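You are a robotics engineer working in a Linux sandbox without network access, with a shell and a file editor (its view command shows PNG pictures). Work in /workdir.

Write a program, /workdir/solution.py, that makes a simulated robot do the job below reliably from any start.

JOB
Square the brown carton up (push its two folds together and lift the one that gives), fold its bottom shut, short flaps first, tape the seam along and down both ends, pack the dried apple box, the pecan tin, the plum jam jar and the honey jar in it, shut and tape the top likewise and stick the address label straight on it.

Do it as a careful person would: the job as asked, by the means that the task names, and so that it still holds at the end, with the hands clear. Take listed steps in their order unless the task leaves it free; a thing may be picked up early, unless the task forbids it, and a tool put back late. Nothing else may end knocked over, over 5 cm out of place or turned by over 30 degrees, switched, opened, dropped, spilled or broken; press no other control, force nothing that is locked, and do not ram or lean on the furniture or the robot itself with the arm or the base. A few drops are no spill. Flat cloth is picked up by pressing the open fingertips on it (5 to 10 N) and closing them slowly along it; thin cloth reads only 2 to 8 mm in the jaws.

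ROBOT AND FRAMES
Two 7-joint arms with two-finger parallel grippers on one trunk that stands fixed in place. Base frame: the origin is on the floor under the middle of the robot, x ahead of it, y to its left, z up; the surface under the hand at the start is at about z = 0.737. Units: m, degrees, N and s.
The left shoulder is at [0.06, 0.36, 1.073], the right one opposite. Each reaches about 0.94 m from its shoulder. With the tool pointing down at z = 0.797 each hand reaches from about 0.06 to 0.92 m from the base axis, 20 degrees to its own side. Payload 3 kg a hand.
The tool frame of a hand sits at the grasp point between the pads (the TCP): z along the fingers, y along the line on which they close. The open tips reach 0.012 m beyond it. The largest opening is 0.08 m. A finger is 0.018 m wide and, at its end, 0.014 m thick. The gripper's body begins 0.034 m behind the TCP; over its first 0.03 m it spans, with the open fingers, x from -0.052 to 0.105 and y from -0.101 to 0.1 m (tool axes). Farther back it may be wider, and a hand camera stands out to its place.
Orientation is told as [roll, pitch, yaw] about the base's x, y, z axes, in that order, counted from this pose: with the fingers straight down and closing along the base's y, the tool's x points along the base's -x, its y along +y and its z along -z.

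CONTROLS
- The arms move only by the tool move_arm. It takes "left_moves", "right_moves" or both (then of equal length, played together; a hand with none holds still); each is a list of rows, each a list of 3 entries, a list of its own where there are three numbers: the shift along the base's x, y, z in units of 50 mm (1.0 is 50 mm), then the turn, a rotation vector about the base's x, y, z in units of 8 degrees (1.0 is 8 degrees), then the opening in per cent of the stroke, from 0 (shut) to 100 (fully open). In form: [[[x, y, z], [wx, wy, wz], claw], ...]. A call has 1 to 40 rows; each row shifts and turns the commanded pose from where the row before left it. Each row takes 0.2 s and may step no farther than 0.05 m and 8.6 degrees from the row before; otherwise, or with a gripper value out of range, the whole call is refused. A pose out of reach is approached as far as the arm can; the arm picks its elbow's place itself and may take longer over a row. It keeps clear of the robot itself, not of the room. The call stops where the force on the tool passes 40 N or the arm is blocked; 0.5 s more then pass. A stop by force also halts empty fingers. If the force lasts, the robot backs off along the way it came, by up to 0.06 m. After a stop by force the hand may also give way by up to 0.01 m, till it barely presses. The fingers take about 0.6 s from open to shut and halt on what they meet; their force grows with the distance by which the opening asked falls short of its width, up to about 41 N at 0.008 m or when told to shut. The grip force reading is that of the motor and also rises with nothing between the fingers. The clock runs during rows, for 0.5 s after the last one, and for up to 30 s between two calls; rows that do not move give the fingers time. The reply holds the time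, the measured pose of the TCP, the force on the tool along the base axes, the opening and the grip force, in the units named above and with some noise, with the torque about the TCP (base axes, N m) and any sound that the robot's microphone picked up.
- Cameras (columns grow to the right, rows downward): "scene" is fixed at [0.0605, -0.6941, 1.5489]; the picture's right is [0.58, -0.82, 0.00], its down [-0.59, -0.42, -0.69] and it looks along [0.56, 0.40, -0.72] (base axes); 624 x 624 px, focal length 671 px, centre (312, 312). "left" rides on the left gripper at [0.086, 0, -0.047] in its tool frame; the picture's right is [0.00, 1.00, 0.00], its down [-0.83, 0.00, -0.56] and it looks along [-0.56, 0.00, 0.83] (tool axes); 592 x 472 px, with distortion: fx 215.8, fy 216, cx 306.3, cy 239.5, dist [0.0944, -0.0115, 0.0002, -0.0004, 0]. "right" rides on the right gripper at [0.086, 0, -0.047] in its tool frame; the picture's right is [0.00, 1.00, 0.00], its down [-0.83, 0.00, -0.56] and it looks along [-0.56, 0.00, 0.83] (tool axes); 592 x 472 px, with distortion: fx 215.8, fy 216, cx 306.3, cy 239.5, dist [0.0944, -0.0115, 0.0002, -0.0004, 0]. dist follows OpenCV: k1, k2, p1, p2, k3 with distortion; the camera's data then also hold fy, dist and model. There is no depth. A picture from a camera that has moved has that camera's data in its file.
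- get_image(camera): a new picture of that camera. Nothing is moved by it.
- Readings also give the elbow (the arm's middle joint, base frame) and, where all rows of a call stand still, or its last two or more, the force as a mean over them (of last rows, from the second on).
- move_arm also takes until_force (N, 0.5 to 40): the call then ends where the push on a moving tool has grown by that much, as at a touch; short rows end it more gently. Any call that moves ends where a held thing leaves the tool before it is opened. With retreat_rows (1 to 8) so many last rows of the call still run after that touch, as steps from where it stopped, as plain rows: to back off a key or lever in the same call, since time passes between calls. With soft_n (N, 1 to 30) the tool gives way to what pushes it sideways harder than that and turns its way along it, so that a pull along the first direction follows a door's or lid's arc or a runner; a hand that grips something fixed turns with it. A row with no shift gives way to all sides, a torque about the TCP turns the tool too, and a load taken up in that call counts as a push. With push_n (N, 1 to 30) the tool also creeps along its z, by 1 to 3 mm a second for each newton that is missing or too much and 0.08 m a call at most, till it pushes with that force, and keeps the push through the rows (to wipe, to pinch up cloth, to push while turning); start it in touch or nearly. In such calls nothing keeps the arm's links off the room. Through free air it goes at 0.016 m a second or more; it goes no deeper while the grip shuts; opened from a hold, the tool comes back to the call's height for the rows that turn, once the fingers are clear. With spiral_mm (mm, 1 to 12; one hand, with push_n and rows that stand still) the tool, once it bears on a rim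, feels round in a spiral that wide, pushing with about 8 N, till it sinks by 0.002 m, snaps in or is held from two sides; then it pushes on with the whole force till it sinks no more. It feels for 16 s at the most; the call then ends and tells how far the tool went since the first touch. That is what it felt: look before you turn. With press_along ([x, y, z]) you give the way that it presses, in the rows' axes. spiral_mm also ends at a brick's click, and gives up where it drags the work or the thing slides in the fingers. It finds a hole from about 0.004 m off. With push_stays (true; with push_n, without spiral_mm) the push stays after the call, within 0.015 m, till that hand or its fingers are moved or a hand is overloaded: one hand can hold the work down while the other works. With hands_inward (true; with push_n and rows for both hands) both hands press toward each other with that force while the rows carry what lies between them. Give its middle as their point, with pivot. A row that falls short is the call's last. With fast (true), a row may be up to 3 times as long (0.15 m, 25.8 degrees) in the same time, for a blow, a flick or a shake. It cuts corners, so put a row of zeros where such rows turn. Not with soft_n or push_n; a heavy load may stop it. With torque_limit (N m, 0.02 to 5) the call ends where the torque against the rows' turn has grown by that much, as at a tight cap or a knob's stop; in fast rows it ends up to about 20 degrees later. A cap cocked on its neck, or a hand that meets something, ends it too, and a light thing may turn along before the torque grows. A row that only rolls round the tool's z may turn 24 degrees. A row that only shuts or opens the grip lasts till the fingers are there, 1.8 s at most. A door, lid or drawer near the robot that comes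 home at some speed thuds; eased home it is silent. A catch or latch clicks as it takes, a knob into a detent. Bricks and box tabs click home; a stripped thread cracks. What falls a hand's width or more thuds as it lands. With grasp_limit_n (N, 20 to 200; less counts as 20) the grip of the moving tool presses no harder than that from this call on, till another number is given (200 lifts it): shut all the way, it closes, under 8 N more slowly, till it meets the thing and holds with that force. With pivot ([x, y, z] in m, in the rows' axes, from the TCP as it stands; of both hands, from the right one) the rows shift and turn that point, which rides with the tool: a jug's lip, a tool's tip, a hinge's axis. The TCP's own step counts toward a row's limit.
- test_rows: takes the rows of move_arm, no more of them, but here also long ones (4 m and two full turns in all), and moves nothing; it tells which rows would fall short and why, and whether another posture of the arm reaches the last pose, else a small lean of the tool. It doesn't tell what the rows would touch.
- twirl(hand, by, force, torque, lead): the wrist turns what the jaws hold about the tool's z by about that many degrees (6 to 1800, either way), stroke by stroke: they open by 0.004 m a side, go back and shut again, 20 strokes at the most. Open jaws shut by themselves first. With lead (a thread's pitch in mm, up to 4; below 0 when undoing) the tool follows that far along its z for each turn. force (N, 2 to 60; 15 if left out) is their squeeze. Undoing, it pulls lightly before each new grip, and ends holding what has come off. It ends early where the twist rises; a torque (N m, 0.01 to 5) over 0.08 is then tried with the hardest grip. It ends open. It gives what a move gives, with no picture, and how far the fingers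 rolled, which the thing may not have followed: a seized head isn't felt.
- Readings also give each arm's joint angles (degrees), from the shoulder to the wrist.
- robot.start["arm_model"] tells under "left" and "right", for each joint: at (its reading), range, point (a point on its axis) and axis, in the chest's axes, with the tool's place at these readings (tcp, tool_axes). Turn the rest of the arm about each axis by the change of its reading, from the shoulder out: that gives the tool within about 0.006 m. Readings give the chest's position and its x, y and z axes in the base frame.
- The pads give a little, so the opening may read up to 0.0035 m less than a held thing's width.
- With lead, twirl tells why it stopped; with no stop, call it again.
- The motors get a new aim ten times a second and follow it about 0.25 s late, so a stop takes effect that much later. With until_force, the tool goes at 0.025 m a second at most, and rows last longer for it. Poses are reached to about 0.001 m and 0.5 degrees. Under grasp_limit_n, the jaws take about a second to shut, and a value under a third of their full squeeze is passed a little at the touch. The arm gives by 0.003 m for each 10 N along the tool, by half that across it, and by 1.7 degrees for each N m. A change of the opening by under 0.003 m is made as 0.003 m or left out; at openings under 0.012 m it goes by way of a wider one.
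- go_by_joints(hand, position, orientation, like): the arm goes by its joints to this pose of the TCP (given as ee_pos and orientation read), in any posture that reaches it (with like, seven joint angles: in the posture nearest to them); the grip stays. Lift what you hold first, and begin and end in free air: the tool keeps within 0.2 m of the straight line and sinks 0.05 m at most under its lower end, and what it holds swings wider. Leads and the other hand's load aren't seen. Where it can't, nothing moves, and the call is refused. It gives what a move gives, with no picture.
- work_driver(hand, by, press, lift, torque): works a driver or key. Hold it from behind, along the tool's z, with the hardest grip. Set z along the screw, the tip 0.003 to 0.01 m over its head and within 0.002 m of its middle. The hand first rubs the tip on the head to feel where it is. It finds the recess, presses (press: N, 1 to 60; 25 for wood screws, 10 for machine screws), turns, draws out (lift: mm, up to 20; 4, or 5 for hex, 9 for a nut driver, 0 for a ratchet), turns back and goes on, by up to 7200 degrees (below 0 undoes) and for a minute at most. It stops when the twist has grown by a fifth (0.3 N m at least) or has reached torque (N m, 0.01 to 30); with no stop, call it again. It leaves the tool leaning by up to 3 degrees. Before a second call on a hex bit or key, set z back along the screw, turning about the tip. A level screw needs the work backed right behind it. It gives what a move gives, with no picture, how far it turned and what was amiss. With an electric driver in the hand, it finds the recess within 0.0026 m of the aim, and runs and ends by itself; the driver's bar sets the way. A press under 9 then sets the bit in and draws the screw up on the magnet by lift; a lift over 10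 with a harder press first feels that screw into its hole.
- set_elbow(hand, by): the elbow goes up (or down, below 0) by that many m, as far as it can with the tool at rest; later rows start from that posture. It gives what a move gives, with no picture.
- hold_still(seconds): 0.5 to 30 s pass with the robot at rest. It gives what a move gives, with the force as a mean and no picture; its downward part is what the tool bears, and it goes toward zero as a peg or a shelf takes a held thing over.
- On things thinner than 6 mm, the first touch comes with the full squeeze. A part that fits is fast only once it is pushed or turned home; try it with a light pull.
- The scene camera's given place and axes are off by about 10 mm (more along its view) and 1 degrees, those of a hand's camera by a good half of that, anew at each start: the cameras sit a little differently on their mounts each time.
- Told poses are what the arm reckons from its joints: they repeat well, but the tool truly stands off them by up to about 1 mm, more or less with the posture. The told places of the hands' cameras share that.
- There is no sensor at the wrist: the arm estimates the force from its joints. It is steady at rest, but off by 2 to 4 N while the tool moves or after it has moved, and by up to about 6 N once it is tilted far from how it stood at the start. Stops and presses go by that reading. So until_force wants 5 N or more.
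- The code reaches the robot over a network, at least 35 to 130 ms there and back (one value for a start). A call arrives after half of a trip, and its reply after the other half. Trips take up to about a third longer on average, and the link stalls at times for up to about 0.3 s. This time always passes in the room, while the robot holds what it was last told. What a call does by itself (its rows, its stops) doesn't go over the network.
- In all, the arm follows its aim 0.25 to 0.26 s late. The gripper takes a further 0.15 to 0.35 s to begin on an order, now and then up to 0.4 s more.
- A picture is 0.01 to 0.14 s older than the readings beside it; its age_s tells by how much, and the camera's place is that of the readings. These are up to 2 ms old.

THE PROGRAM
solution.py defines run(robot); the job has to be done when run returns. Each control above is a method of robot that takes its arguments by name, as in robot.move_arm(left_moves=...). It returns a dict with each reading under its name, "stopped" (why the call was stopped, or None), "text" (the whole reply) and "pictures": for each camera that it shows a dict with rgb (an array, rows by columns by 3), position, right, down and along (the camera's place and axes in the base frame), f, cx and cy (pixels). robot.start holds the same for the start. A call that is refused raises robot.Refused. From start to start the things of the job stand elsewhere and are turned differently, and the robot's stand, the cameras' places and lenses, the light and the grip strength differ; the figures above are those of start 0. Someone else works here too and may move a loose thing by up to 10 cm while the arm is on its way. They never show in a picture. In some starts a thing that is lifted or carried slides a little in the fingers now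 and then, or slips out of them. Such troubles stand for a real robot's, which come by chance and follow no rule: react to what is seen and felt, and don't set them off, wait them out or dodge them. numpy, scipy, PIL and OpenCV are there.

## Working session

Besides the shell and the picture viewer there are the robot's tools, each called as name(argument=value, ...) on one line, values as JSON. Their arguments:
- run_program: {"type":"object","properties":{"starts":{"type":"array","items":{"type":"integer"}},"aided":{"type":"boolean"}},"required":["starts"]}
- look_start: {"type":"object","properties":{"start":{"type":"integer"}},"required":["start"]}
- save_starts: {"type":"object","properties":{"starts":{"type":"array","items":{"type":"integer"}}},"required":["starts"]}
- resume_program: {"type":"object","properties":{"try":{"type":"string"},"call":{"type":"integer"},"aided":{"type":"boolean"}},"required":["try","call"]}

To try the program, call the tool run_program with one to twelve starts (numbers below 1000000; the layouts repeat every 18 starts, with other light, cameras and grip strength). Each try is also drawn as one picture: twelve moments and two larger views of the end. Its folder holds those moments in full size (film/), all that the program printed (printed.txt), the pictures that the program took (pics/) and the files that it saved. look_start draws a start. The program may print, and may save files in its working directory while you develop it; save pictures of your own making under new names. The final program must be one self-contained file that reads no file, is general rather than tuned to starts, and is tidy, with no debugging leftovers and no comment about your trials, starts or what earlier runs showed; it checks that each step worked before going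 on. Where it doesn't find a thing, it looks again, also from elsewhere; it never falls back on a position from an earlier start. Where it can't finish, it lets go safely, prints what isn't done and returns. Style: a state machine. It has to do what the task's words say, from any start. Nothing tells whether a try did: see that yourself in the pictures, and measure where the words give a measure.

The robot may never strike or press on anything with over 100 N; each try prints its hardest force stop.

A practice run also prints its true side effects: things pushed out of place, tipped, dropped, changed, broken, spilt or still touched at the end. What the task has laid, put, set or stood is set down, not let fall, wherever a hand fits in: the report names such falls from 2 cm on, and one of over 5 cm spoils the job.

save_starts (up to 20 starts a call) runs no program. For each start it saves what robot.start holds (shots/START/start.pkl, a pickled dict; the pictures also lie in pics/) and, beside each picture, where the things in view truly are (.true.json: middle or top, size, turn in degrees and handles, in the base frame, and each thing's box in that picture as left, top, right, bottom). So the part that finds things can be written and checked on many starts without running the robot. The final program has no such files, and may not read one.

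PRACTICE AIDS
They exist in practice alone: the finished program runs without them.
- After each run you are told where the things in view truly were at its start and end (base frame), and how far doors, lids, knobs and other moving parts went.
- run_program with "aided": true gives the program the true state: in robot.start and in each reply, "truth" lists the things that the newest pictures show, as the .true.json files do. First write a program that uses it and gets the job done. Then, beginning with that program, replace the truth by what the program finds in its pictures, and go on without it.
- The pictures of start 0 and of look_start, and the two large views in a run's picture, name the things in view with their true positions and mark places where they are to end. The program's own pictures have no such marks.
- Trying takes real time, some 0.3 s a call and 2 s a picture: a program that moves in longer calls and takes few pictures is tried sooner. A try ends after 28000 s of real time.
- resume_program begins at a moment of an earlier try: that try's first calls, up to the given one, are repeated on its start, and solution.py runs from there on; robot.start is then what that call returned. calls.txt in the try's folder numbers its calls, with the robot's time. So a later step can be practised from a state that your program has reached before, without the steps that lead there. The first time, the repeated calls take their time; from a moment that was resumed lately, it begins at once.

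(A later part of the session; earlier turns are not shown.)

```bash
cd /workdir && cat src/i_job.py
```

```text
# --------------------------------------------------------------------------- the job

class Job(Worker):
    """A state machine: each state does one step, checks it and names the state that follows."""

    STEPS = {
        "survey": "find the things",
        "lay_out": "make room for the carton",
        "square": "square the carton up",
        "stand": "stand it bottom up",
        "fold_bottom_short": "fold the bottom's short flaps",
        "turn": "turn it for taping",
        "fold_bottom_long": "fold the bottom's long flaps",
        "tape_bottom": "tape the bottom",
        "flip": "turn it upright",
        "splay": "open it for packing",
        "pack": "pack the goods",
        "fold_top_short": "fold the top's short flaps",
        "fold_top_long": "fold the top's long flaps",
        "tape_top": "tape the top",
        "label": "stick the label on",
    }

    def __init__(self, robot):
        super().__init__(robot)
        self.squaring, self.closing = squaring_sweep(), closing_sweep()
        self.spot = self.squared = self.gun_place = None
        self.shear = 2
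        self.packed = []
        self.visits = dict.fromkeys(self.STEPS, 0)

    def run(self, state="survey"):
        while state != "done":
            self.visits[state] += 1
            try:
                if self.visits[state] > (14 if state in ("lay_out", "pack") else 4):
                    return self.give_up(state)
                state = getattr(self, state)()
            except Trouble as trouble:
                print(f"Trying to {self.STEPS[state]}: {trouble}")
                self.recover()
        self.park(*HANDS)
        print("The carton is packed, taped and labelled.")

    def recover(self):
        """Back both hands off, put down what they still hold and take them out of the way."""
        for hand in HANDS:
            try:
                place, axes = self.arms.pose(hand)
                if hand in self.held and self.arms.opening(hand) < 0.012:
                    self.held.pop(hand)
                if place[2] < self.room.table + 0.3:
                    self.arms.move({hand: [(place - 0.03 * axes[:, 2] + 0.01 * Z, axes)]}, 0.015)
                if hand in self.held:
                    self.put(hand, self.held[hand][1].pose)
                self.park(hand)
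            except Trouble as trouble:
                print(f"Backing off: {trouble}")

    def give_up(self, state):
        self.recover()
        left = list(self.STEPS)[list(self.STEPS).index(state):]
        print("Not done: " + "; ".join(self.STEPS[step] for step in left))

    # ---- getting ready

    def survey(self):
        """Find the flat carton, calibrate the cameras on it, feel the table's height and map the things."""
        views = self.overview()
        probes = [(np.vstack([frame(0.37, 0.235, 0.01, 3), frame(0.2, 0.1, 0.01, 2)]), "card", 0.5),
                  (frame(0.45, 0.315, 0, 3), "not card", 0.5)]
        poses = grid(span(0.62, 0.26, 0.02), span(-0.25, 0.4, 0.02), span(-90, 48, 6))
        flat = lying_carton(2)
        pose, _ = fit(views, lambda x: placed(flat, x, USUAL_TABLE), search(views, probes, poses, USUAL_TABLE)[0],
                      (0.02, 0.02, 5), "card", reaches=(14, 8))
        middle = vec(min(pose[0], 0.62), pose[1], USUAL_TABLE)
        self.park("left")
        for angles in ((75, 25), (0, 38), (-75, 25)):
            views += self.look(middle, 0.43, right=angles)
        self.park("right")
        for aside, angles in ((0.05, (-100, 30)), (0.03, (-50, 40)), (0.15, (10, 25))):
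            views += self.look(middle + Y * aside, 0.46, left=angles)
        self.map_room(views, pose, 0.01)
        self.feel_table()
        self.map_room(views, self.carton.pose, 0.0001)
        return "lay_out"

    def map_room(self, views, pose, table_slack):
        flat, left, right = lying_carton(2), *self.arms.cameras.values()

        def model(x):
            left.mount, right.mount = x[4:10], x[10:]
            return placed(flat, x, x[3])

        slack = [0.02, 0.02, 5, table_slack] + [0.005, 0.005, 0.01, 0.7, 0.7, 0.7] * 2
        best, edges = fit(views, model, [*pose, self.room.table, *np.zeros(12)], slack, "card", reaches=(12, 6, 3, 3))
        model(best)
        if edges < 0.5:
            raise Trouble("the flat carton is not in view")
        self.room = Room(best[3], table_outline(views, best[3], best))
        self.note_carton(flat, best)
        self.locate(LEAFLET, views[2:6])
        self.locate(GUN, views[1:5])
        for name in (LABEL, *GOODS):
            self.locate(name, [views[0], views[5], views[7]])

    def feel_table(self):
        room = self.room
        places = room.places(0.02, 0.05) + Z * (room.table + TIP)
        places = places[np.argsort(np.linalg.norm(places - self.carton.origin, axis=1))]
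        pose = next(((place, DOWN) for place in places if self.fits("right", (place, DOWN), 0, None) > 0.02), None)
        if pose is None:
            raise Trouble("there is no free place on the table")
        self.park("left")
        self.travel({"right": raised(pose, 0.03)}, claw=0)
        self.arms.move({"right": [raised(pose, 0.01)]}, 0.01)
        if not self.arms.move({"right": [raised(pose, -0.015)]}, 0.0015, until_force=8):
            raise Trouble("the table is not where it seemed to be")
        self.arms.press("right", 10)
        room.table = self.arms.pose("right")[0][2] - TIP
        self.lift("right", 0.08)

    def best_spot(self, sweep, spots, cost):
        spare, in_way = self.room.margins(sweep, spots)
        return spots[np.argmax(20 * np.minimum(spare, 0.022) - 0.03 * in_way - cost)]

    def cut_off(self, name):
        """Whether the carton on the work spot would keep both hands from a thing that one can take now."""
        carton, found = self.carton, self.room.things[name]
        self.note_carton(upright(-52, 0, 0, 0), self.spot)
        later = any(self.grasps(name, found, hand) for hand in HANDS)
        self.room.things[CARTON] = carton
        return not later and any(self.grasps(name, found, hand) for hand in HANDS)

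    def make_room(self, *uses):
        """Move the goods out of the room that sweeps need at their spots, and from where they would be cut off."""
        room = self.room
        uses += (hand_points(GUN_GRASP), [room.things[GUN].pose]),
        self.reserved = np.vstack([placed([points], spot, room.table)[0] for points, spots in uses for spot in spots])
        for _ in range(6):
            middle = np.mean([room.things[name].origin for name in (LABEL, *GOODS) if name in room.things], 0)
            views = self.look(middle, 0.42, left=(-30, 12))
            gaps = {name: distance(self.reserved, self.locate(name, views).blocks[0]).min() for name in GOODS}
            if not any([self.shift_good(name) for name in reversed(GOODS) if gaps[name] < 0.006 or self.cut_off(name)]):
                break
        if min(gaps.values()) < 0:
            raise Trouble("the goods cannot be moved out of the way")

    def lay_out(self):
        """Choose where to work, clear that room and slide the flat carton there."""
        self.see_carton(lambda: lying_carton(2), [()], ())
        here = self.carton.pose
        spots = grid(span(0.58, 0.16, 0.01), span(-0.22, 0.26, 0.01), range(-20, 36, 5))
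        self.spot = self.best_spot(self.closing, spots, 0.002 * np.abs(spots[:, 2] - 5))
        spots = grid(span(here[0], 0.14, 0.02), span(here[1], 0.16, 0.02), span(here[2], 35, 5))
        good_enough = self.room.margins(self.squaring, here[None])[0][0] > 0.012 - 0.003 * self.visits["lay_out"]
        there = here if good_enough else self.best_spot(
            self.squaring, spots, np.linalg.norm((spots - here) * (1, 1, 0.004), axis=1))
        self.squared = Frame(there, 0).moved(SQUARED_AT).pose
        self.make_room((solid_points(lying_carton(2)), np.linspace(here, there, 5)[1:]), (self.squaring.points, [there]),
                       (solid_points([block(0.25, 0.18, 0)]), np.linspace(self.squared, self.spot, 9)),
                       (self.closing.points, [self.spot]))
        if norm(there - here) == 0:
            return "square"
        self.park("left")
        self.slide("right", self.carton, (vec(-0.015, 0, 0.027), tool(-Z, -Y)), there, 12, 100)
        self.note_carton(lying_carton(2), there)
        return "lay_out"

    # ---- squaring

    def see_tube(self, shear, views=None):
        self.shear, = self.see_carton(lying_carton, [(s,) for s in (shear, 2, 20, 45, 70, 90)], [6], views)

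    def square(self):
        """Open the flat tube, then bend it past square, so that it springs back to square."""
        self.see_tube(self.shear)
        if abs(self.shear - 90) < 1.5 + self.visits["square"]:
            return "stand"
        flat = self.carton.moved(WIDTH / 2 * (1 - cos(self.shear)))
        if self.shear < 70:
            shift = np.clip(flat.local(self.squared)[0] - SQUARED_AT + SQUARE_SHIFT, 0.01, SQUARE_SHIFT)
            self.open_tube(flat, shift)
        else:
            shift = 0.007
            self.travel({"right": raised(flat(fold_lift(self.shear - 3, 0, 35, shift))[0], 0.03)}, claw=50)
            self.arms.move({"right": flat(fold_lift(self.shear, 0, 35, shift))}, 0.01)
            self.arms.press("right", 20)
        self.park("left")
        self.shear_tube(flat, shift, 135, 15)
        self.arms.wait(4 * self.visits["square"])
        self.arms.move({"right": flat(*(fold_lift(shear, -0.003, 35, shift) for shear in range(125, 74, -10)))}, 0.012)
        self.lift("right", 0.05)
        self.shear = 90
        self.note_carton(lying_carton(90), flat.moved(SQUARED_AT + shift - SQUARE_SHIFT).pose)
        return "square"

    def shear_tube(self, flat, shift, shear, force):
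        """Lead the upper right fold on its arc while pressing the tube on the table, so that it cannot slide."""
        way = flat(*(fold_lift(angle, 0.001, 35, shift) for angle in np.linspace(self.shear, shear, 6)))
        self.arms.aim["right"] = way[0]
        self.arms.move({"right": way[1:]}, 0.01, touching=True, push_n=force, push_stays=True, press_along=[0, 0, -1])
        self.shear = shear

    def open_tube(self, flat, shift):
        """Push the two folds together and lift the one that gives, until the tube is square."""
        def fold(*stages, step):
            self.arms.move({"right": flat(*(fold_lift(*stage) for stage in stages))}, step)

        first = fold_lift(2, -0.015, 15)
        if self.shear > 6:
            first = fold_lift(self.shear, 0, np.clip(self.shear - 10, 15, 35), 0.02)
        goals = dict(zip(HANDS, flat(fold_stop(3, 0), first)))
        self.travel({hand: raised(goal, 0.06) for hand, goal in goals.items()}, claw=50)
        self.arms.move({hand: [goal] for hand, goal in goals.items()}, 0.02)
        if self.shear <= 6:
            fold((2, 0.011, 15), step=0.003)
            fold((6, 0.013, 15), (10, 0.015, 15), step=0.005)
        elif self.shear < 30:
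            fold((self.shear, 0.007, 15), step=0.005)
        if self.shear < 20:
            fold((20, 0.005, 15), (30, 0.002, 20), step=0.01)
        for shear, lean, share, rise in ((40, 5, 0.375, 0), (50, 10, 0.75, 0), (60, 16, 1, 0),
                                         (70, 24, 1, 0.018), (83, 25, 1, 0.02)):
            shear = max(shear, self.shear)
            poses = flat(fold_stop(lean, share * shift, shear, rise), fold_lift(shear, 0.001, 35, share * shift))
            self.arms.move({hand: [pose] for hand, pose in zip(HANDS, poses)}, 0.01)
        self.shear = 83
        if self.arms.press("right", 18) > 0.02:
            raise Trouble("the fold did not come up")
        self.arms.move({"left": flat(fold_stop(25, shift - 0.03, 85, 0.02), fold_stop(25, shift - 0.06, 85, 0.1))}, 0.01)
        self.note_carton(lying_carton(90), flat.moved(SQUARED_AT + shift - SQUARE_SHIFT).pose)

    def turn_in_clamp(self, clamp_pose, angle, lift, claw):
        """Clamp the carton between both hands, lift it, turn it about their line and set it down."""
        squeeze = {"push_n": 10, "hands_inward": True, "touching": True}
        self.approach(claw=claw, **{hand: raised(clamp_pose(hand, 0, 0, 0.035), 0.06) for hand in HANDS})
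        self.both(clamp_pose, [(0, 0.04, 0.012), (0, 0, 0.012)], step=0.02)
        self.both(clamp_pose, [(0,)], step=0.004)
        self.both(clamp_pose, [(0,)] * 8, **squeeze)
        turns = np.linspace(0, angle, angle // 8 + 2)
        self.both(clamp_pose, [(0, 0.006)] + [(turned, lift) for turned in turns] + [(angle, 0.008)], step=0.025, **squeeze)
        self.both(clamp_pose, [(angle, 0.001)], step=0.003, **squeeze)
        self.both(clamp_pose, [(angle, 0.001, 0.02)], step=0.01)
        self.both(clamp_pose, [(angle, 0.05, 0.02), (angle, 0.07, 0.04)])

    def stand(self):
        self.turn_in_clamp(stand_clamp, 90, 0.014, 35)
        self.note_carton(bottom_up(0, 0, 0), self.carton.pose)
        return "fold_bottom_short"

    # ---- the bottom

    def fold_bottom_short(self):
        """Fold both short flaps well past level and hold them, so that they stay down."""
        self.see_carton(bottom_up, [(0, 0, 0, 90), (0, 0, 70, 90)], (2, 2, 2, 3))
        self.approach(claw=100, **{hand: short_pair(hand, -10, 0.12) for hand in HANDS})
        self.both(short_pair, [(-12, 0.06)], step=0.02)
        self.both(short_pair, [(angle, 0.05) for angle in range(10, 116, 15)], step=0.015)
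        self.both(short_pair, [(130, 0.045), (145, 0.042)], step=0.01)
        self.arms.wait(15)
        self.both(short_pair, [(125, 0.045), (100, 0.05), (70, 0.05), (10, 0.125)], step=0.02)
        return "turn"

    def turn(self):
        """Take a long flap and swing the carton to the work spot, with its seam pointing ahead."""
        self.see_carton(bottom_up, [(0, 0, 87, 90)], (2, 2, 2, 3))
        if norm((self.carton.pose - self.spot) * (1, 1, 0.002)) < 0.004 * self.visits["turn"]:
            return "fold_bottom_long"
        frames = [Frame(pose, self.room.table) for pose in np.linspace(self.carton.pose, self.spot, 20)]
        pinch = max((flap_pinch(-1, BOTTOM_HINGE, camera) for camera in (X, -X)),
                    key=lambda pose: min(ease("right", *f(pose)[0]) for f in frames))
        self.park("left")
        self.approach(right=raised(pinch, 0.05), claw=40)
        self.go(right=[pinch], step=0.02)
        self.arms.grip("right", 0, grasp_limit_n=200)
        self.arms.move({"right": [f(pinch)[0] for f in frames]}, 0.02)
        self.arms.grip("right", 40)
        self.lift("right", 0.06)
        self.note_carton(bottom_up(0, 0, 87), self.spot)
        return "turn"

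    def push_long_flaps(self, hinge, stages):
        self.both(long_push, [(hinge, *stage) for stage in stages], step=0.015)

    def fold_bottom_long(self):
        self.approach(claw=100, **{hand: long_push(hand, BOTTOM_HINGE, -25, 0.12) for hand in HANDS})
        for angle in (-10, 10, 20, 30, 40):
            self.push_long_flaps(BOTTOM_HINGE, [(angle, 0.07)])
        self.push_long_flaps(BOTTOM_HINGE, [(50, 0.055), (65, 0.04), (80, 0.04), (90, 0.04)])
        self.set_long_flaps(BOTTOM_HINGE, 0.04)
        return "tape_bottom"

    def set_long_flaps(self, hinge, radius):
        """Hold the long flaps shut for a while, so that they spring back less."""
        self.push_long_flaps(hinge, [(94, radius)])
        self.arms.wait(10)
        self.push_long_flaps(hinge, [(80, radius), (60, radius), (40, radius), (0, 0.08), (-25, 0.12)])

    def tape_bottom(self):
        self.tape(BOTTOM_HINGE + BOARD / 2, lambda right, left: bottom_up(right, left, 88))
        return "flip"

    # ---- taping

    def tape(self, top, model):
        if min(self.see_carton(model, [(53, 53), (90, 90)], (6, 6))) < 35:
            raise Trouble("the long flaps have sprung open")
        self.locate(GUN, self.look(self.room.things.get(GUN, self.carton).origin, 0.4, right=(0, 15)))
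        if self.gun_place is None:
            self.gun_place = self.room.things[GUN].pose
        self.take(GUN, "right", lambda found: GUN_GRASP, claw=60)
        self.approach(right=gun_pose(0.16, top + 0.1, 100))
        self.arms.view("right")
        for yaw, tilt in ((-90, 70), (-50, 55), (-25, 50)):
            self.look(self.carton.at(0.2, 0, top + 0.16), 0.3, left=(self.carton.yaw + yaw, tilt))
        self.lay_tape(top, GUN_GRASP)
        self.note_carton(model(90, 90), self.carton.pose)
        self.park("left")
        self.put("right", self.gun_place)
        self.park("right")
        if min(self.see_carton(model, [(90, 90), (53, 53)], (4, 4))) < 80:
            raise Trouble("the tape does not hold the flaps")

    def lay_tape(self, top, grasp):
        """Up the far end, along the seam and down the near end, then tilt the gun to cut."""
        arms, carton = self.arms, self.carton

        def roll(stages, step):
            self.go(right=[rolling(x + shift, top + z, facing, slope, grasp) for x, z, facing, slope in stages],
                    step=step, touching=True)
            if arms.opening("right") > 0.026:
                raise Trouble("the tape gun has caught on the carton")

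        def hold(pose_of, force):
            self.approach(left=pose_of(top, 0.07), claw=100)
            self.go(left=[pose_of(top, 0)], step=0.01)
            arms.press("left", force)

        end, tab = HALF_LENGTH, -0.049
        hold(seam_hold, 25)
        self.go(right=[gun_pose(0.155, top + z, 105, grasp) for z in (0.02, tab)], step=0.02)
        self.go(right=[gun_pose(0.146, top + tab, 105, grasp)], step=0.005)
        free = arms.moment("right")
        for shift in np.arange(0.006, -0.013, -0.002):
            roll([(end, tab, 0, 105)], 0.004)
            if (free - arms.moment("right")) @ carton.axes[:, 1] > 0.7:
                break
        else:
            raise Trouble("the roller did not meet the carton's end")
        roll([(end, 0, 0, 105)], 0.01)
        roll([(end, 0, 20, 90), (end, 0.001, 50, 78), (end, 0.003, 70, 75), (end - 0.005, 0.005, 90, 75)], 0.012)
        if not self.go(right=[gun_pose(end + shift - 0.005, top, 75, grasp)], step=0.001, until_force=7):
            raise Trouble("the roller did not meet the flaps")
        higher = carton.local(arms.pose("right")[0])[2] - gun_pose(0, top + 0.012, 75, grasp)[0][2]
        log('   shift %.1f higher %.1f' % (shift * 1000, higher * 1000))  #DEV
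        grasp, shift = (grasp[0] - X * higher, grasp[1]), shift - 0.002
        roll([(0.11, 0, 90, 75), (0.08, 0, 90, 85), (0.05, 0, 90, 95), (0.02, 0, 90, 100)], 0.008)
        self.go(left=[seam_hold(top, 0.035)], step=0.02)
        self.go(left=[(vec(-0.05, 0.15, top + 0.07), seam_hold(top, 0)[1])])
        hold(edge_hold, 20)
        roll([(x, 0, 90, slope) for x, slope in np.linspace((0.02, 100), (-0.1, 30), 12)], 0.025)
        roll([(-end, 0, facing, 30) for facing in (90, 120, 150, 180)] + [(-end, -0.01, 180, 30)], 0.008)
        roll([(-end, tab, 180, 30)], 0.01)
        arms.heard = ""
        for slope in (40, 45, 50, 55):
            roll([(-end, tab, 180, slope - 2), (-end, tab, 180, slope)], 0.04)
            if "snap" in arms.heard:
                break
        self.go(right=[gun_pose(-0.16, top + tab, slope, grasp), gun_pose(-0.165, top + 0.07, slope, grasp)], step=0.015)
        self.lift("left", 0.08)

    def flip(self):
        self.make_room((self.closing.points, [self.carton.pose]))
        self.see_carton(lambda: bottom_up(90, 90, 90), [()], ())
        self.turn_in_clamp(flip_clamp, 180, 0.05, 60)
        self.note_carton(upright(*OPEN), self.carton.pose)
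        self.reserved = np.zeros((0, 3))
        return "splay"

    # ---- packing

    def see_open_carton(self, views=None):
        return self.see_carton(upright, [(-52, 0, 0, 0), OPEN], (8, 4, 3, 3), views)

    def splay(self):
        """Bend the right flap out of the hand's way while the left hand steadies the carton."""
        self.see_carton(upright, [OPEN, (-52, 0, 0, 0)], (4, 4, 3, 3))
        self.approach(left=flap_brace(0, 0.05), claw=40)
        self.go(left=[flap_brace(0)], step=0.02)
        self.arms.grip("left", 0, grasp_limit_n=200)
        self.go(left=[flap_brace(15)])
        self.approach(right=splay_push(7, 0.125, 12), claw=100)
        self.go(right=[splay_push(14, 0.06, 12), splay_push(0, 0.06, 12), splay_push(-15, 0.06, 12)], step=0.02)
        self.go(right=[splay_push(angle, 0.06) for angle in (-30, -45, -60, -75, -85)], step=0.02)
        self.arms.wait(6)
        self.go(right=[splay_push(angle, 0.06) for angle in (-60, -40, -25)] + [splay_push(-25, 0.14)], step=0.02)
        self.go(left=[flap_brace(5)])
        self.arms.grip("left", 40)
        self.go(left=[flap_brace(5, 0.06)])
        self.note_carton(upright(-52, -5, 0, 0), self.carton.pose)
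        return "pack" if self.see_open_carton()[0] < -35 else "splay"

    def pack(self):
        name = GOODS[len(self.packed)]

        def choose(found):
            for grasp in self.grasps(name, found, "right", packing=True):
                return grasp
            raise Trouble(f"the right hand cannot take the {name} where it is")

        self.locate(name, self.look(self.room.things.get(name, self.carton).origin, 0.4, left=(-30, 12)))
        if not self.grasps(name, self.room.things[name], "right", packing=True):
            if not self.shift_good(name, for_packing=True):
                raise Trouble(f"no hand can take the {name}")
            return "pack"
        self.see_open_carton()
        self.park("left")
        grasp = self.take(name, "right", choose)
        if name in JAR_LEAN:
            self.pack_jar(1 if name == JAM else -1, JAR_LEAN[name], grasp[0][2])
        else:
            self.pack_box(-1 if name == APPLES else 1, grasp[0][2])
        self.packed.append(name)
        return "pack" if len(self.packed) < len(GOODS) else "fold_top_short"

    def pack_box(self, end, height):
        """Set the box down as near its end of the carton as the hand gets, then push it the rest."""
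        along, lean, push_lean = (0.019, 0, 8) if end > 0 else (0.026, 12, 0)
        floor = height + 0.01
        self.approach(right=box_slot(end, along - 0.016, 0.245, lean))
        self.go(right=[box_slot(end, along - 0.016, floor + 0.05, lean)], step=0.03)
        self.go(right=[box_slot(end, along + x, floor + z, lean) for x, z in ((-0.016, 0.015), (0, 0.008), (0, 0))],
                step=0.015)
        self.release("right", 85)
        behind = by_tips(*box_slot(end, along + TIP * sin(lean) - 0.045, 0.024, push_lean))
        self.go(right=[box_slot(end, along - 0.008, floor + 0.035, lean)], step=0.015)
        self.go(right=[raised(behind, 0.028)], claw=0)
        self.arms.grip("right", 0)
        self.go(right=[behind, box_slot(end, 0.008, 0.036, push_lean / 3)], step=0.008)
        for claw in (50, 100):
            self.arms.grip("right", claw)
        self.go(right=[box_slot(end, 0.013, 0.036)])
        self.go(right=[box_slot(end, 0, 0.045), box_slot(end, 0, 0.23)], claw=90)

    def pack_jar(self, side, lean, height):
        self.approach(right=jar_slot(side, lean, 0.265))
        self.go(right=[jar_slot(side, lean, height + 0.065)], step=0.03)
        self.go(right=[jar_slot(side, lean, height + 0.015)], step=0.015)
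        self.go(right=[jar_slot(side, lean, height + 0.005)], step=0.005)
        self.release("right", 85)
        self.go(right=[jar_slot(side, lean, 0.24)])

    # ---- the top

    def fold_top_short(self):
        for end, angles in ((-1, (-52, 0, 0, 0)), (1, (-52, 0, 0, 70))):
            self.see_carton(upright, [angles], (8, 4, 5, 5))
            self.park("left")
            self.approach(right=raised(short_push(end, -10, 0.085, 45), 0.06), claw=40)
            self.go(right=[short_push(end, -10, 0.085, 45)], step=0.03)
            for stage in ((10, 0.085, 45), (30, 0.085, 45), (45, 0.085, 45), (60, 0.07, 30), (75, 0.06, 10),
                          (90, 0.05), (110, 0.04), (128, 0.04)):
                self.go(right=[short_push(end, *stage)], step=0.012)
            self.arms.wait(6)
            self.go(right=[short_push(end, *stage) for stage in ((100, 0.04), (80, 0.04), (50, 0.06), (20, 0.14))],
                    step=0.02)
        return "fold_top_long"

    def fold_top_long(self):
        """The right hand holds the short flaps down until the left flap lies over them, then folds its own."""
        def push(hand, *stages):
            self.go(**{hand: [long_push(hand, TOP_HINGE, *stage) for stage in stages]}, step=0.012)

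        self.see_carton(upright, [(-52, 0, 70, 70)], (8, 4, 5, 5))
        self.approach(left=raised(long_push("left", TOP_HINGE, -25, 0.08, 88), 0.05), right=short_hold(0.13), claw=100)
        self.go([long_push("left", TOP_HINGE, -25, 0.08, 88)], [short_hold(0.04)])
        self.go(right=[short_hold(-0.004)], step=0.01)
        for angle, radius in ((0, 0.078), (15, 0.078), (30, 0.076), (42, 0.07)):
            push("left", (angle, radius, 88))
        place, axes = short_hold(0)
        self.go(right=[(place + vec(0, -0.01, 0.03), axes), (place + vec(0, -0.15, 0.13), axes)])
        push("left", (60, 0.062, 75), (80, 0.055, 60), (90, 0.052))
        self.arms.press("left", 20)
        self.approach(right=raised(long_push("right", TOP_HINGE, -75, 0.105, 75), 0.06))
        push("right", (-75, 0.105, 75), (-65, 0.075, 75))
        for pair in ((-45, -30), (-15, 0), (15, 30), (45, 60), (75, 90)):
            push("right", *((a, min(0.072, 0.09 - a * 0.00045), min(75, 110 - a * 0.6)) for a in pair))
        self.set_long_flaps(TOP_HINGE, 0.05)
        self.note_carton(upright(53, 53, 80, 80), self.carton.pose)
        return "tape_top"

    def tape_top(self):
        self.tape(TOP_HINGE + BOARD / 2, lambda right, left: upright(right, left, 85, 85))
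        return "label"

    # ---- the label

    def label(self):
        feeder = self.room.things[LABEL]
        hand, camera = max(itertools.product(HANDS, (Y, -Y)), key=lambda way: min(
            self.fits(way[0], feeder(label_pinch(-0.04, 0.01, way[1]))[0], 50, LABEL),
            ease(way[0], *feeder(label_pinch(0, 0.03, way[1]))[0]),
            ease(way[0], *self.carton(label_lay(-0.02, 0.1, 50, way[1]))[0]), 0.03))
        self.park(*(other for other in HANDS if other != hand))
        views = [self.look(feeder.at(-0.02, 0, FEEDER_HEIGHT), 0.24, **{hand: (feeder.yaw + yaw, 30)})[0]
                 for yaw in (35, -35)]
        feeder = self.locate(LABEL, views)

        def pinch(*stages, **options):
            self.arms.move({hand: feeder(*(label_pinch(*stage, camera) for stage in stages))}, **options)

        self.travel({hand: feeder(label_pinch(-0.04, 0.08, camera))[0]}, claw=50)
        pinch((-0.03, 0.01))
        pinch((0, 0.01), step=0.01)
        pinch((0.003, 0.017), claw=0, step=0.001, grasp_limit_n=20)
        self.arms.wait(0.5)
        pinch((0, 0.04), (-0.03, 0.07), step=0.01)
        pinch((-0.08, 0.16), step=0.02)
        self.arms.move({hand: blend(hand, self.arms.pose(hand), self.carton(label_lay(-0.014, 0.13, 55, camera))[0])}, 0.03)
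        self.go(**{hand: [label_lay(0.061 - np.sqrt(0.109 ** 2 - height ** 2), height, lean, camera)
                          for height, lean in ((0.09, 53), (0.07, 50), (0.05, 46), (0.035, 44))]}, step=0.01)
        place, axes = label_lay(-0.046, 0.026, 42, camera)
        self.go(**{hand: [(place, axes)]}, step=0.004)
        up = axes[:, 1] * np.sign(axes[2, 1])
        self.go(**{hand: [(place + up * 0.006, axes)]}, claw=15, step=0.002, grasp_limit_n=200)
        self.go(**{hand: [(place + up * 0.02, axes)]}, claw=50, step=0.005)
        self.go(**{hand: [(place + up * 0.02 - X * 0.035, axes)]}, step=0.004)
        self.go(**{hand: [(place + up * 0.02 + vec(-0.055, 0, 0.05), axes)]}, step=0.01)
        self.park("left")
        for along in (0, 0.023, 0.046, -0.023, -0.046):
            pose = label_lay(along, TIP + 0.003, 0, -X)
            self.approach(right=raised(pose, 0.022), claw=35)
            self.go(right=[pose], step=0.012)
            self.arms.press("right", 10)
            self.lift("right", 0.03)
        return "done"


def run(robot):
    Job(robot).run()
```

```bash
cd /workdir && cat src/h_worker.py src/g_arms.py
```

```text
# --------------------------------------------------------------------------- looking and handling

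USUAL_TABLE = 0.74
SURE = 0.62
OPEN, SHUT = (0, 0, 0, 0), (90, 90, 90, 90)
GRIP_FORCE = {APPLES: 20, PECANS: 30}
JAR_LEAN = {JAM: 15, HONEY: 5}


def bottom_up(right, left, short, shear=90):
    return resting(carton(shear, OPEN, (right, short, left, short)))


def upright(right, left, far, near):
    return resting(carton(90, SHUT, (right, far, left, near)))


class Worker:
    """The skills that the steps of the job share."""

    def __init__(self, robot):
        self.arms = Arms(robot)
        self.room = Room(USUAL_TABLE, None)
        self.held = {}
        self.reserved = np.zeros((0, 3))

    @property
    def carton(self):
        return self.room.things[CARTON]

    # ---- moving

    def body(self, hand, pose):
        """Points of the hand and of what it holds."""
        points = [hand_points(pose, self.arms.claw[hand])]
        if hand in self.held:
            _, found, grasp = self.held[hand]
            points.append(in_tool(solid_points(found.shape.solid), grasp) @ pose[1].T + pose[0])
        return np.vstack(points)

    def route(self, hand, goal):
        """A way to the goal that rises as far as it must to pass over everything."""
        for height in np.arange(0, 0.46, 0.03):
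            ends = [within_reach(hand, pose, self.room.table + height) for pose in (self.arms.pose(hand), goal)]
            path = blend(hand, *ends)
            points = np.vstack([self.body(hand, pose) for pose in path])
            if min(self.room.clearance(points, self.room.things), points[:, 2].min() - self.room.table) > 0.02:
                break
        return path + [goal]

    def travel(self, goals, claw=None):
        if claw is not None:
            self.arms.claw.update({hand: claw for hand in goals if hand not in self.held})
        step = 0.03 if any(hand in self.held for hand in goals) else 0.04
        self.arms.move({hand: self.route(hand, goal) for hand, goal in goals.items()}, step)

    def park(self, *hands):
        away = [hand for hand in hands if norm(self.arms.pose(hand)[0] - HOME[hand][0]) > 0.02]
        if away:
            self.travel({hand: HOME[hand] for hand in away})
        for hand in away:
            self.arms.raise_elbow(hand)

    def approach(self, claw=None, **goals):
        """Travel to poses that are given in the carton's frame."""
        self.travel({hand: self.carton(goal)[0] for hand, goal in goals.items()}, claw)

    def go(self, left=(), right=(), **options):
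        """Move through poses that are given in the carton's frame."""
        paths = {hand: self.carton(*poses) for hand, poses in zip(HANDS, (left, right)) if poses}
        return self.arms.move(paths, **options)

    def both(self, pose_of, stages, **options):
        self.go(*([pose_of(hand, *stage) for stage in stages] for hand in HANDS), **options)

    def lift(self, hand, height, **options):
        self.arms.move({hand: [raised(self.arms.pose(hand), height)]}, **options)

    # ---- looking

    def look(self, target, away, **angles):
        """Pictures of the target, by each named hand from its (yaw, tilt)."""
        self.travel({hand: viewpoint(hand, target, away, *angle) for hand, angle in angles.items()}, claw=100)
        return [self.arms.view(hand) for hand in angles]

    def overview(self):
        sights = zip(HANDS, (0.08, -0.42))
        self.travel({hand: viewpoint(hand, vec(0.64, y, self.room.table), 0.48, 0, 18) for hand, y in sights}, claw=100)
        return [self.arms.view(hand) for hand in HANDS]

    def match(self, name, views, near=None, within=0.12):
        """The best match of the thing in the views, anywhere on the table or near a place."""
        places = self.room.places(0.01)
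        if near is not None:
            places = places[np.linalg.norm((places - near)[:, :2], axis=1) < within]
        for other in self.room.others(name, *GOODS):
            for part in self.room.things[other].blocks:
                places = places[distance(places + Z * (self.room.table + 0.02), part) > -0.01]
        return max((shape.find(views, self.room.table, places) for shape in SHAPES[name]), key=lambda m: m.trust)

    def locate(self, name, views=()):
        """Find the thing in the views, or else by looking over the table from other places."""
        sights = [("left", 0.6, 0.08, -35), ("right", 0.62, -0.5, 10), ("right", 0.68, -0.2, 70),
                  ("left", 0.72, 0.05, -80), ("right", 0.5, -0.25, -60), ("left", 0.5, 0.2, 30)]
        if name not in (*GOODS, LABEL):
            sights.sort(key=lambda sight: sight[0] == "left")
        while True:
            found = self.match(name, views) if views else None
            if found and found.trust > SURE:
                self.room.things[name] = found
                return found
            if not sights:
                raise Trouble(f"the {name} is nowhere to be seen")
            hand, x, y, yaw = sights.pop(0)
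            self.park(*(other for other in HANDS if other != hand))
            views = self.look(vec(x, y, self.room.table), 0.42, **{hand: (yaw, 18)})

    def confirm(self, name, hand):
        """Look at the thing from where the hand is; returns whether it is still where it was taken to be."""
        before, views = self.room.things[name], [self.arms.view(hand)]
        found = self.match(name, views, before.origin)
        self.room.things[name] = found if found.trust > SURE else self.locate(name)
        return found.trust > SURE and norm(found.origin - before.origin) < 0.012

    def see_carton(self, model, guesses, slack, views=None):
        """Fit the carton's pose and the angles of a model; returns the angles."""
        table, expected = self.room.table, self.carton.pose

        def fitted(pose, angles):
            return fit(views, lambda x: placed(model(*x[3:]), x, table), [*pose, *angles], [0.01, 0.01, 4, *slack],
                       "card", "table white", (16, 8, 4, 3))

        for yaw, tilt in ((55, 33), (80, 38), (35, 45)):
            middle = self.carton.at(0, 0, corners_of(model(*guesses[0]))[:, 2].max() / 2)
            views = views or self.look(middle, 0.42, **{hand: (-SIDE[hand] * yaw, tilt) for hand in HANDS
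                                                        if hand not in self.held})
            fits = [fitted(expected, guesses[0])]
            if fits[0][1] < 0.6:
                poses = grid(span(expected[0], 0.15, 0.015), span(expected[1], 0.15, 0.015), span(expected[2], 42, 7))
                for angles in guesses:
                    probes = [(solid_points(model(*angles))[::5] * 0.95, "card", 1)]
                    fits.append(fitted(search(views, probes, poses, table)[0], angles))
            best, edges = max(fits, key=lambda f: f[1])
            if edges > 0.45:
                self.note_carton(model(*best[3:]), best, edges)
                return best[3:]
            views = None
        raise Trouble("the carton does not look as it should")

    def note_carton(self, solid, pose, trust=1.0):
        low, high = corners_of(solid).min(0), corners_of(solid).max(0)
        shape = Shape(solid, [], [], "card", bounds=[slab(low, *np.diag(high - low))])
        self.room.things[CARTON] = Found(shape, pose, self.room.table, trust)

    # ---- picking and placing

    def fits(self, hand, pose, claw, name):
        """The room to spare for the hand in this pose, at the named thing."""
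        spare = min(ease(hand, *pose), ease(hand, *backed(pose, 0.07)))
        if spare < 0:
            return spare
        points = hand_points(pose, claw)
        return min(spare, points[:len(PALM), 2].min() - self.room.table, self.room.clearance(points, self.room.others(name)))

    def grasps(self, name, found, hand, packing=False, room=0.003):
        """The grasps, in the thing's frame, that this hand has room for; the best come first."""
        top = found.shape.size[2]
        if name in JAR_LEAN:
            ways = itertools.product([top - 0.011], range(0, 360, 15), [JAR_LEAN[name]] if packing else (0, 15, -15, -35), [0])
        else:
            slants = [(0, 0.006)] if packing else [*itertools.product((0, 12, -12), (0, 0.02, -0.02)), (-28, 0.018)]
            ways = [(height, turn, *slant) for height in {top - 0.008, top - 0.004} for turn in (0, 180) for slant in slants]
        rated = []
        for height, turn, lean, offset in ways:
            grasp = box_grasp(height, turn, lean, offset)
            pose, = found(grasp)
            spare = self.fits(hand, pose, 88, name)
            fuss = abs(lean) + 300 * (abs(offset) + height) + abs(wrist_angle(hand, *pose)) / 20
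            if spare > room:
                rated.append((fuss / 5000 - min(spare, 0.015), grasp))
        return [grasp for _, grasp in sorted(rated, key=lambda r: r[0])]

    def take(self, name, hand, choose, claw=88):
        """Pick the thing up with the grasp that choose gives for it, looking again just before."""
        for _ in range(5):
            found = self.room.things[name]
            self.travel({hand: backed(found(choose(found))[0], 0.08)}, claw=100)
            if not self.confirm(name, hand):
                continue
            found = self.room.things[name]
            grasp = choose(found)
            pose, = found(grasp)
            self.travel({hand: backed(pose, 0.06)}, claw)
            if not self.arms.move({hand: [pose]}, 0.01, until_force=12):
                self.arms.grip(hand, 0, grasp_limit_n=GRIP_FORCE.get(name, 200))
                if abs(self.arms.opening(hand) - (0.022 if name == GUN else found.shape.size[1])) < 0.005:
                    self.held[hand] = name, self.room.things.pop(name), grasp
                    self.arms.move({hand: [backed(pose, 0.03)]}, 0.01)
                    return grasp
                self.arms.grip(hand, claw, grasp_limit_n=200)
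            self.arms.move({hand: [backed(pose, 0.08)]}, 0.02)
        raise Trouble(f"the fingers do not get round the {name}")

    def release(self, hand, claw=88):
        self.arms.grip(hand, claw, grasp_limit_n=200)
        return self.held.pop(hand)

    def put(self, hand, pose):
        """Set what the hand holds down on the table at pose (x, y, yaw)."""
        name, found, grasp = self.held[hand]
        there = Found(found.shape, pose, self.room.table, found.trust)
        goal, = there(grasp)
        self.travel({hand: backed(goal, 0.03)})
        self.arms.move({hand: [goal]}, 0.005, until_force=14)
        self.release(hand, 60 if name == GUN else 88)
        self.room.things[name] = there
        self.arms.move({hand: [backed(goal, 0.07)]})

    def free_place(self, name, found, hand, grasp, for_packing):
        """Where the thing could be set down out of the way, if asked so that the right hand can pack it."""
        room, corners = self.room, solid_points(found.shape.bounds)
        places = room.places(0.02, 0.06)
        places = places[reach(hand, places + Z * (room.table + 0.1), DOWN) > -0.05]
        poses = (places[:, None] + grid([0], [0], found.yaw + vec(0, 45, -45, 90, -90))).reshape(-1, 3)
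        points = np.array([placed([corners], pose, room.table)[0] for pose in poses])
        gaps = room.clearance(points, room.others(name))
        left, right = (np.linalg.norm((poses - SHOULDER[h])[:, :2], axis=1) > 0.76 for h in HANDS)
        cost = np.linalg.norm((poses - found.pose) * (1, 1, 0.0004), axis=1) + 0.6 * left + 0.3 * right
        for gap, kept in ((0.04, 0.025), (0.02, 0.025), (0.012, 0.012)):
            for pose in poses[np.argsort(cost)][gaps[np.argsort(cost)] > gap]:
                there = Found(found.shape, pose, room.table, found.trust)
                if (distance(self.reserved, there.blocks[0]).min(initial=1) > kept
                        and self.fits(hand, there(grasp)[0], 88, name) > kept / 3
                        and (not for_packing or self.grasps(name, there, "right", packing=True, room=0.01))):
                    return pose
        return None

    def shift_good(self, name, for_packing=False):
        """Move one of the goods to a free place; returns whether a hand could."""
        for hand in HANDS:
            def choose(found, hand=hand):
                for grasp in self.grasps(name, found, hand)[:3]:
                    if self.free_place(name, found, hand, grasp, for_packing) is not None:
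                        return grasp
                raise Trouble(f"there is no room to move the {name}")

            try:
                choose(self.room.things[name])
            except Trouble:
                continue
            self.park(*(other for other in HANDS if other != hand))
            grasp = self.take(name, hand, choose)
            self.put(hand, self.free_place(name, self.held[hand][1], hand, grasp, for_packing))
            return True
        return name not in JAR_LEAN and self.pull_out(name)

    def pull_out(self, name):
        """Slide a box by its top to where the fingers can get round it; returns whether a hand could."""
        found, room = self.room.things[name], self.room
        holds = [(hand, box_grasp(found.shape.size[2] + TIP + 0.002, turn, lean, offset)) for hand in HANDS
                 for turn in (90, 270, 60, 120, 240, 300) for lean in (0, 12, -12) for offset in (0, 0.01, -0.01)]
        hand, hold = max(holds, key=lambda way: min(0.012, self.fits(way[0], found(way[1])[0], 30, name)))
        for far, way in itertools.product((0.05, 0.08, 0.11, 0.14), range(0, 360, 15)):
            path = [Found(found.shape, pose, room.table, 1) for pose in
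                    np.linspace(found.pose, found.pose + far * heading(way), 5)[1:]]
            if (distance(path[-1].origin, room.top) < -0.06
                    and all(room.clearance(solid_points(f.blocks), room.others(name)) > 0
                            and self.fits(hand, f(hold)[0], 30, name) > 0.002 for f in path)
                    and self.grasps(name, path[-1], hand, room=0.008)):
                self.park(*(other for other in HANDS if other != hand))
                self.slide(hand, found, hold, path[-1].pose, 8, 30)
                room.things[name] = path[-1]
                return True
        return False

    def slide(self, hand, found, grasp, goal, force, claw):
        """Press the pads on the thing and slide it over the table to goal (x, y, yaw)."""
        self.travel({hand: raised(found(grasp)[0], 0.04)}, claw)
        self.arms.move({hand: found(grasp)}, 0.015)
        self.arms.press(hand, force)
        way = [Frame(pose, self.room.table)(grasp)[0] for pose in np.linspace(found.pose, goal, 9)[1:]]
        self.arms.aim[hand] = found(grasp)[0]
        self.arms.move({hand: way}, 0.008, touching=True, push_n=force, press_along=[0, 0, -1])
        self.lift(hand, 0.06)


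# --------------------------------------------------------------------------- the arms

HOME = {"left": (vec(0.37, 0.5, 1.1), DOWN), "right": (vec(0.39, -0.64, 1.1), DOWN)}
ELBOW_UP = [0, -4, 0, 128, 0, 55, 0]
MOST_ROWS = 40


class Arms:
    """Cuts paths of poses into rows, sends them and keeps the newest readings."""

    def __init__(self, robot):
        self.robot, self.reading = robot, dict(robot.start)
        self.cameras = {hand: Camera() for hand in HANDS}
        self.claw = dict.fromkeys(HANDS, 100)
        self.aim = {hand: self.pose(hand) for hand in HANDS}
        self.heard = ""

    def pose(self, hand):
        turn = Rotation.from_euler("xyz", self.reading[hand + "_orientation"], degrees=True)
        return vec(*self.reading[hand + "_ee_pos"]), turn.as_matrix() @ DOWN

    def force(self, hand):
        return vec(*self.reading[hand + "_force"])

    def moment(self, hand):
        return vec(*self.reading[hand + "_moment"])

    def opening(self, hand):
        return self.reading[hand + "_grip_width"]

    def call(self, control, **arguments):
        try:
            reply = getattr(self.robot, control)(**arguments)
        except self.robot.Refused as refusal:
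            raise Trouble(f"{control} was refused: {refusal}") from refusal
        self.reading.update(reply)
        self.heard += " ".join(line for line in reply["text"].splitlines() if "heard" in line)
        return reply

    def move(self, paths, step=0.04, claw=None, touching=False, **options):
        """Take each hand through its poses; returns whether a touch that was asked for ended the move.

        With touching, the path goes on from the last aim, so that a press is kept as it is.
        """
        here = {hand: self.aim[hand] if touching else self.pose(hand) for hand in paths}
        rows = {hand: [] for hand in paths}
        if claw is not None:
            self.claw.update(dict.fromkeys(paths, claw))
        for k in range(max(map(len, paths.values()))):
            there = {hand: path[min(k, len(path) - 1)] for hand, path in paths.items()}
            change = {h: (there[h][0] - here[h][0], rotvec(there[h][1] @ here[h][1].T)) for h in paths}
            count = 1 + int(max(max(norm(shift) / step, norm(turn) / 8.2) for shift, turn in change.values()))
            for hand, (shift, turn) in change.items():
                row = [(shift / count / 0.05).tolist(), (turn / count / 8).tolist(), float(self.claw[hand])]
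                rows[hand] += [row] * count
            here = there
        self.aim.update(here)
        for first in range(0, max(map(len, rows.values())), MOST_ROWS):
            part = {hand + "_moves": rows[hand][first:first + MOST_ROWS] for hand in paths}
            stopped = self.call("move_arm", **part, **options)["stopped"]
            if stopped:
                self.aim.update({hand: self.pose(hand) for hand in paths})
                if "until_force" in options and "left the tool" not in stopped:
                    return True
                raise Trouble(stopped)
        for hand in paths:
            if norm(self.pose(hand)[0] - here[hand][0]) > 0.03:
                raise Trouble(f"the {hand} hand did not get where it was sent")
        return False

    def grip(self, hand, claw, **options):
        self.move({hand: [self.aim[hand]] * 2}, claw=claw, touching=True, **options)

    def press(self, hand, force):
        """Press down where the hand stands and keep that up; returns how far it sank."""
        start = self.pose(hand)[0][2]
        for _ in range(3):
            try:
                self.move({hand: [self.pose(hand)] * 7}, push_n=force, push_stays=True, press_along=[0, 0, -1])
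            except Trouble:
                continue
            if self.force(hand)[2] > 0.6 * force - 2:
                return start - self.pose(hand)[0][2]
            if start - self.pose(hand)[0][2] > 0.02:
                break
        raise Trouble(f"the {hand} hand found nothing to press on")

    def wait(self, seconds):
        self.call("hold_still", seconds=seconds)

    def raise_elbow(self, hand):
        """Bring an arm that stands at home back to its usual posture."""
        joints = self.reading[hand + "_joint angles"]
        if max(abs(joints[2]), abs(joints[4])) > 20:
            self.call("go_by_joints", hand=hand, position=HOME[hand][0].tolist(), orientation=[0, 0, 0], like=ELBOW_UP)

    def view(self, hand):
        picture = self.call("get_image", camera=hand)["pictures"][hand]
        return View(self.cameras[hand], picture, self.pose(hand), self.opening(hand))
```

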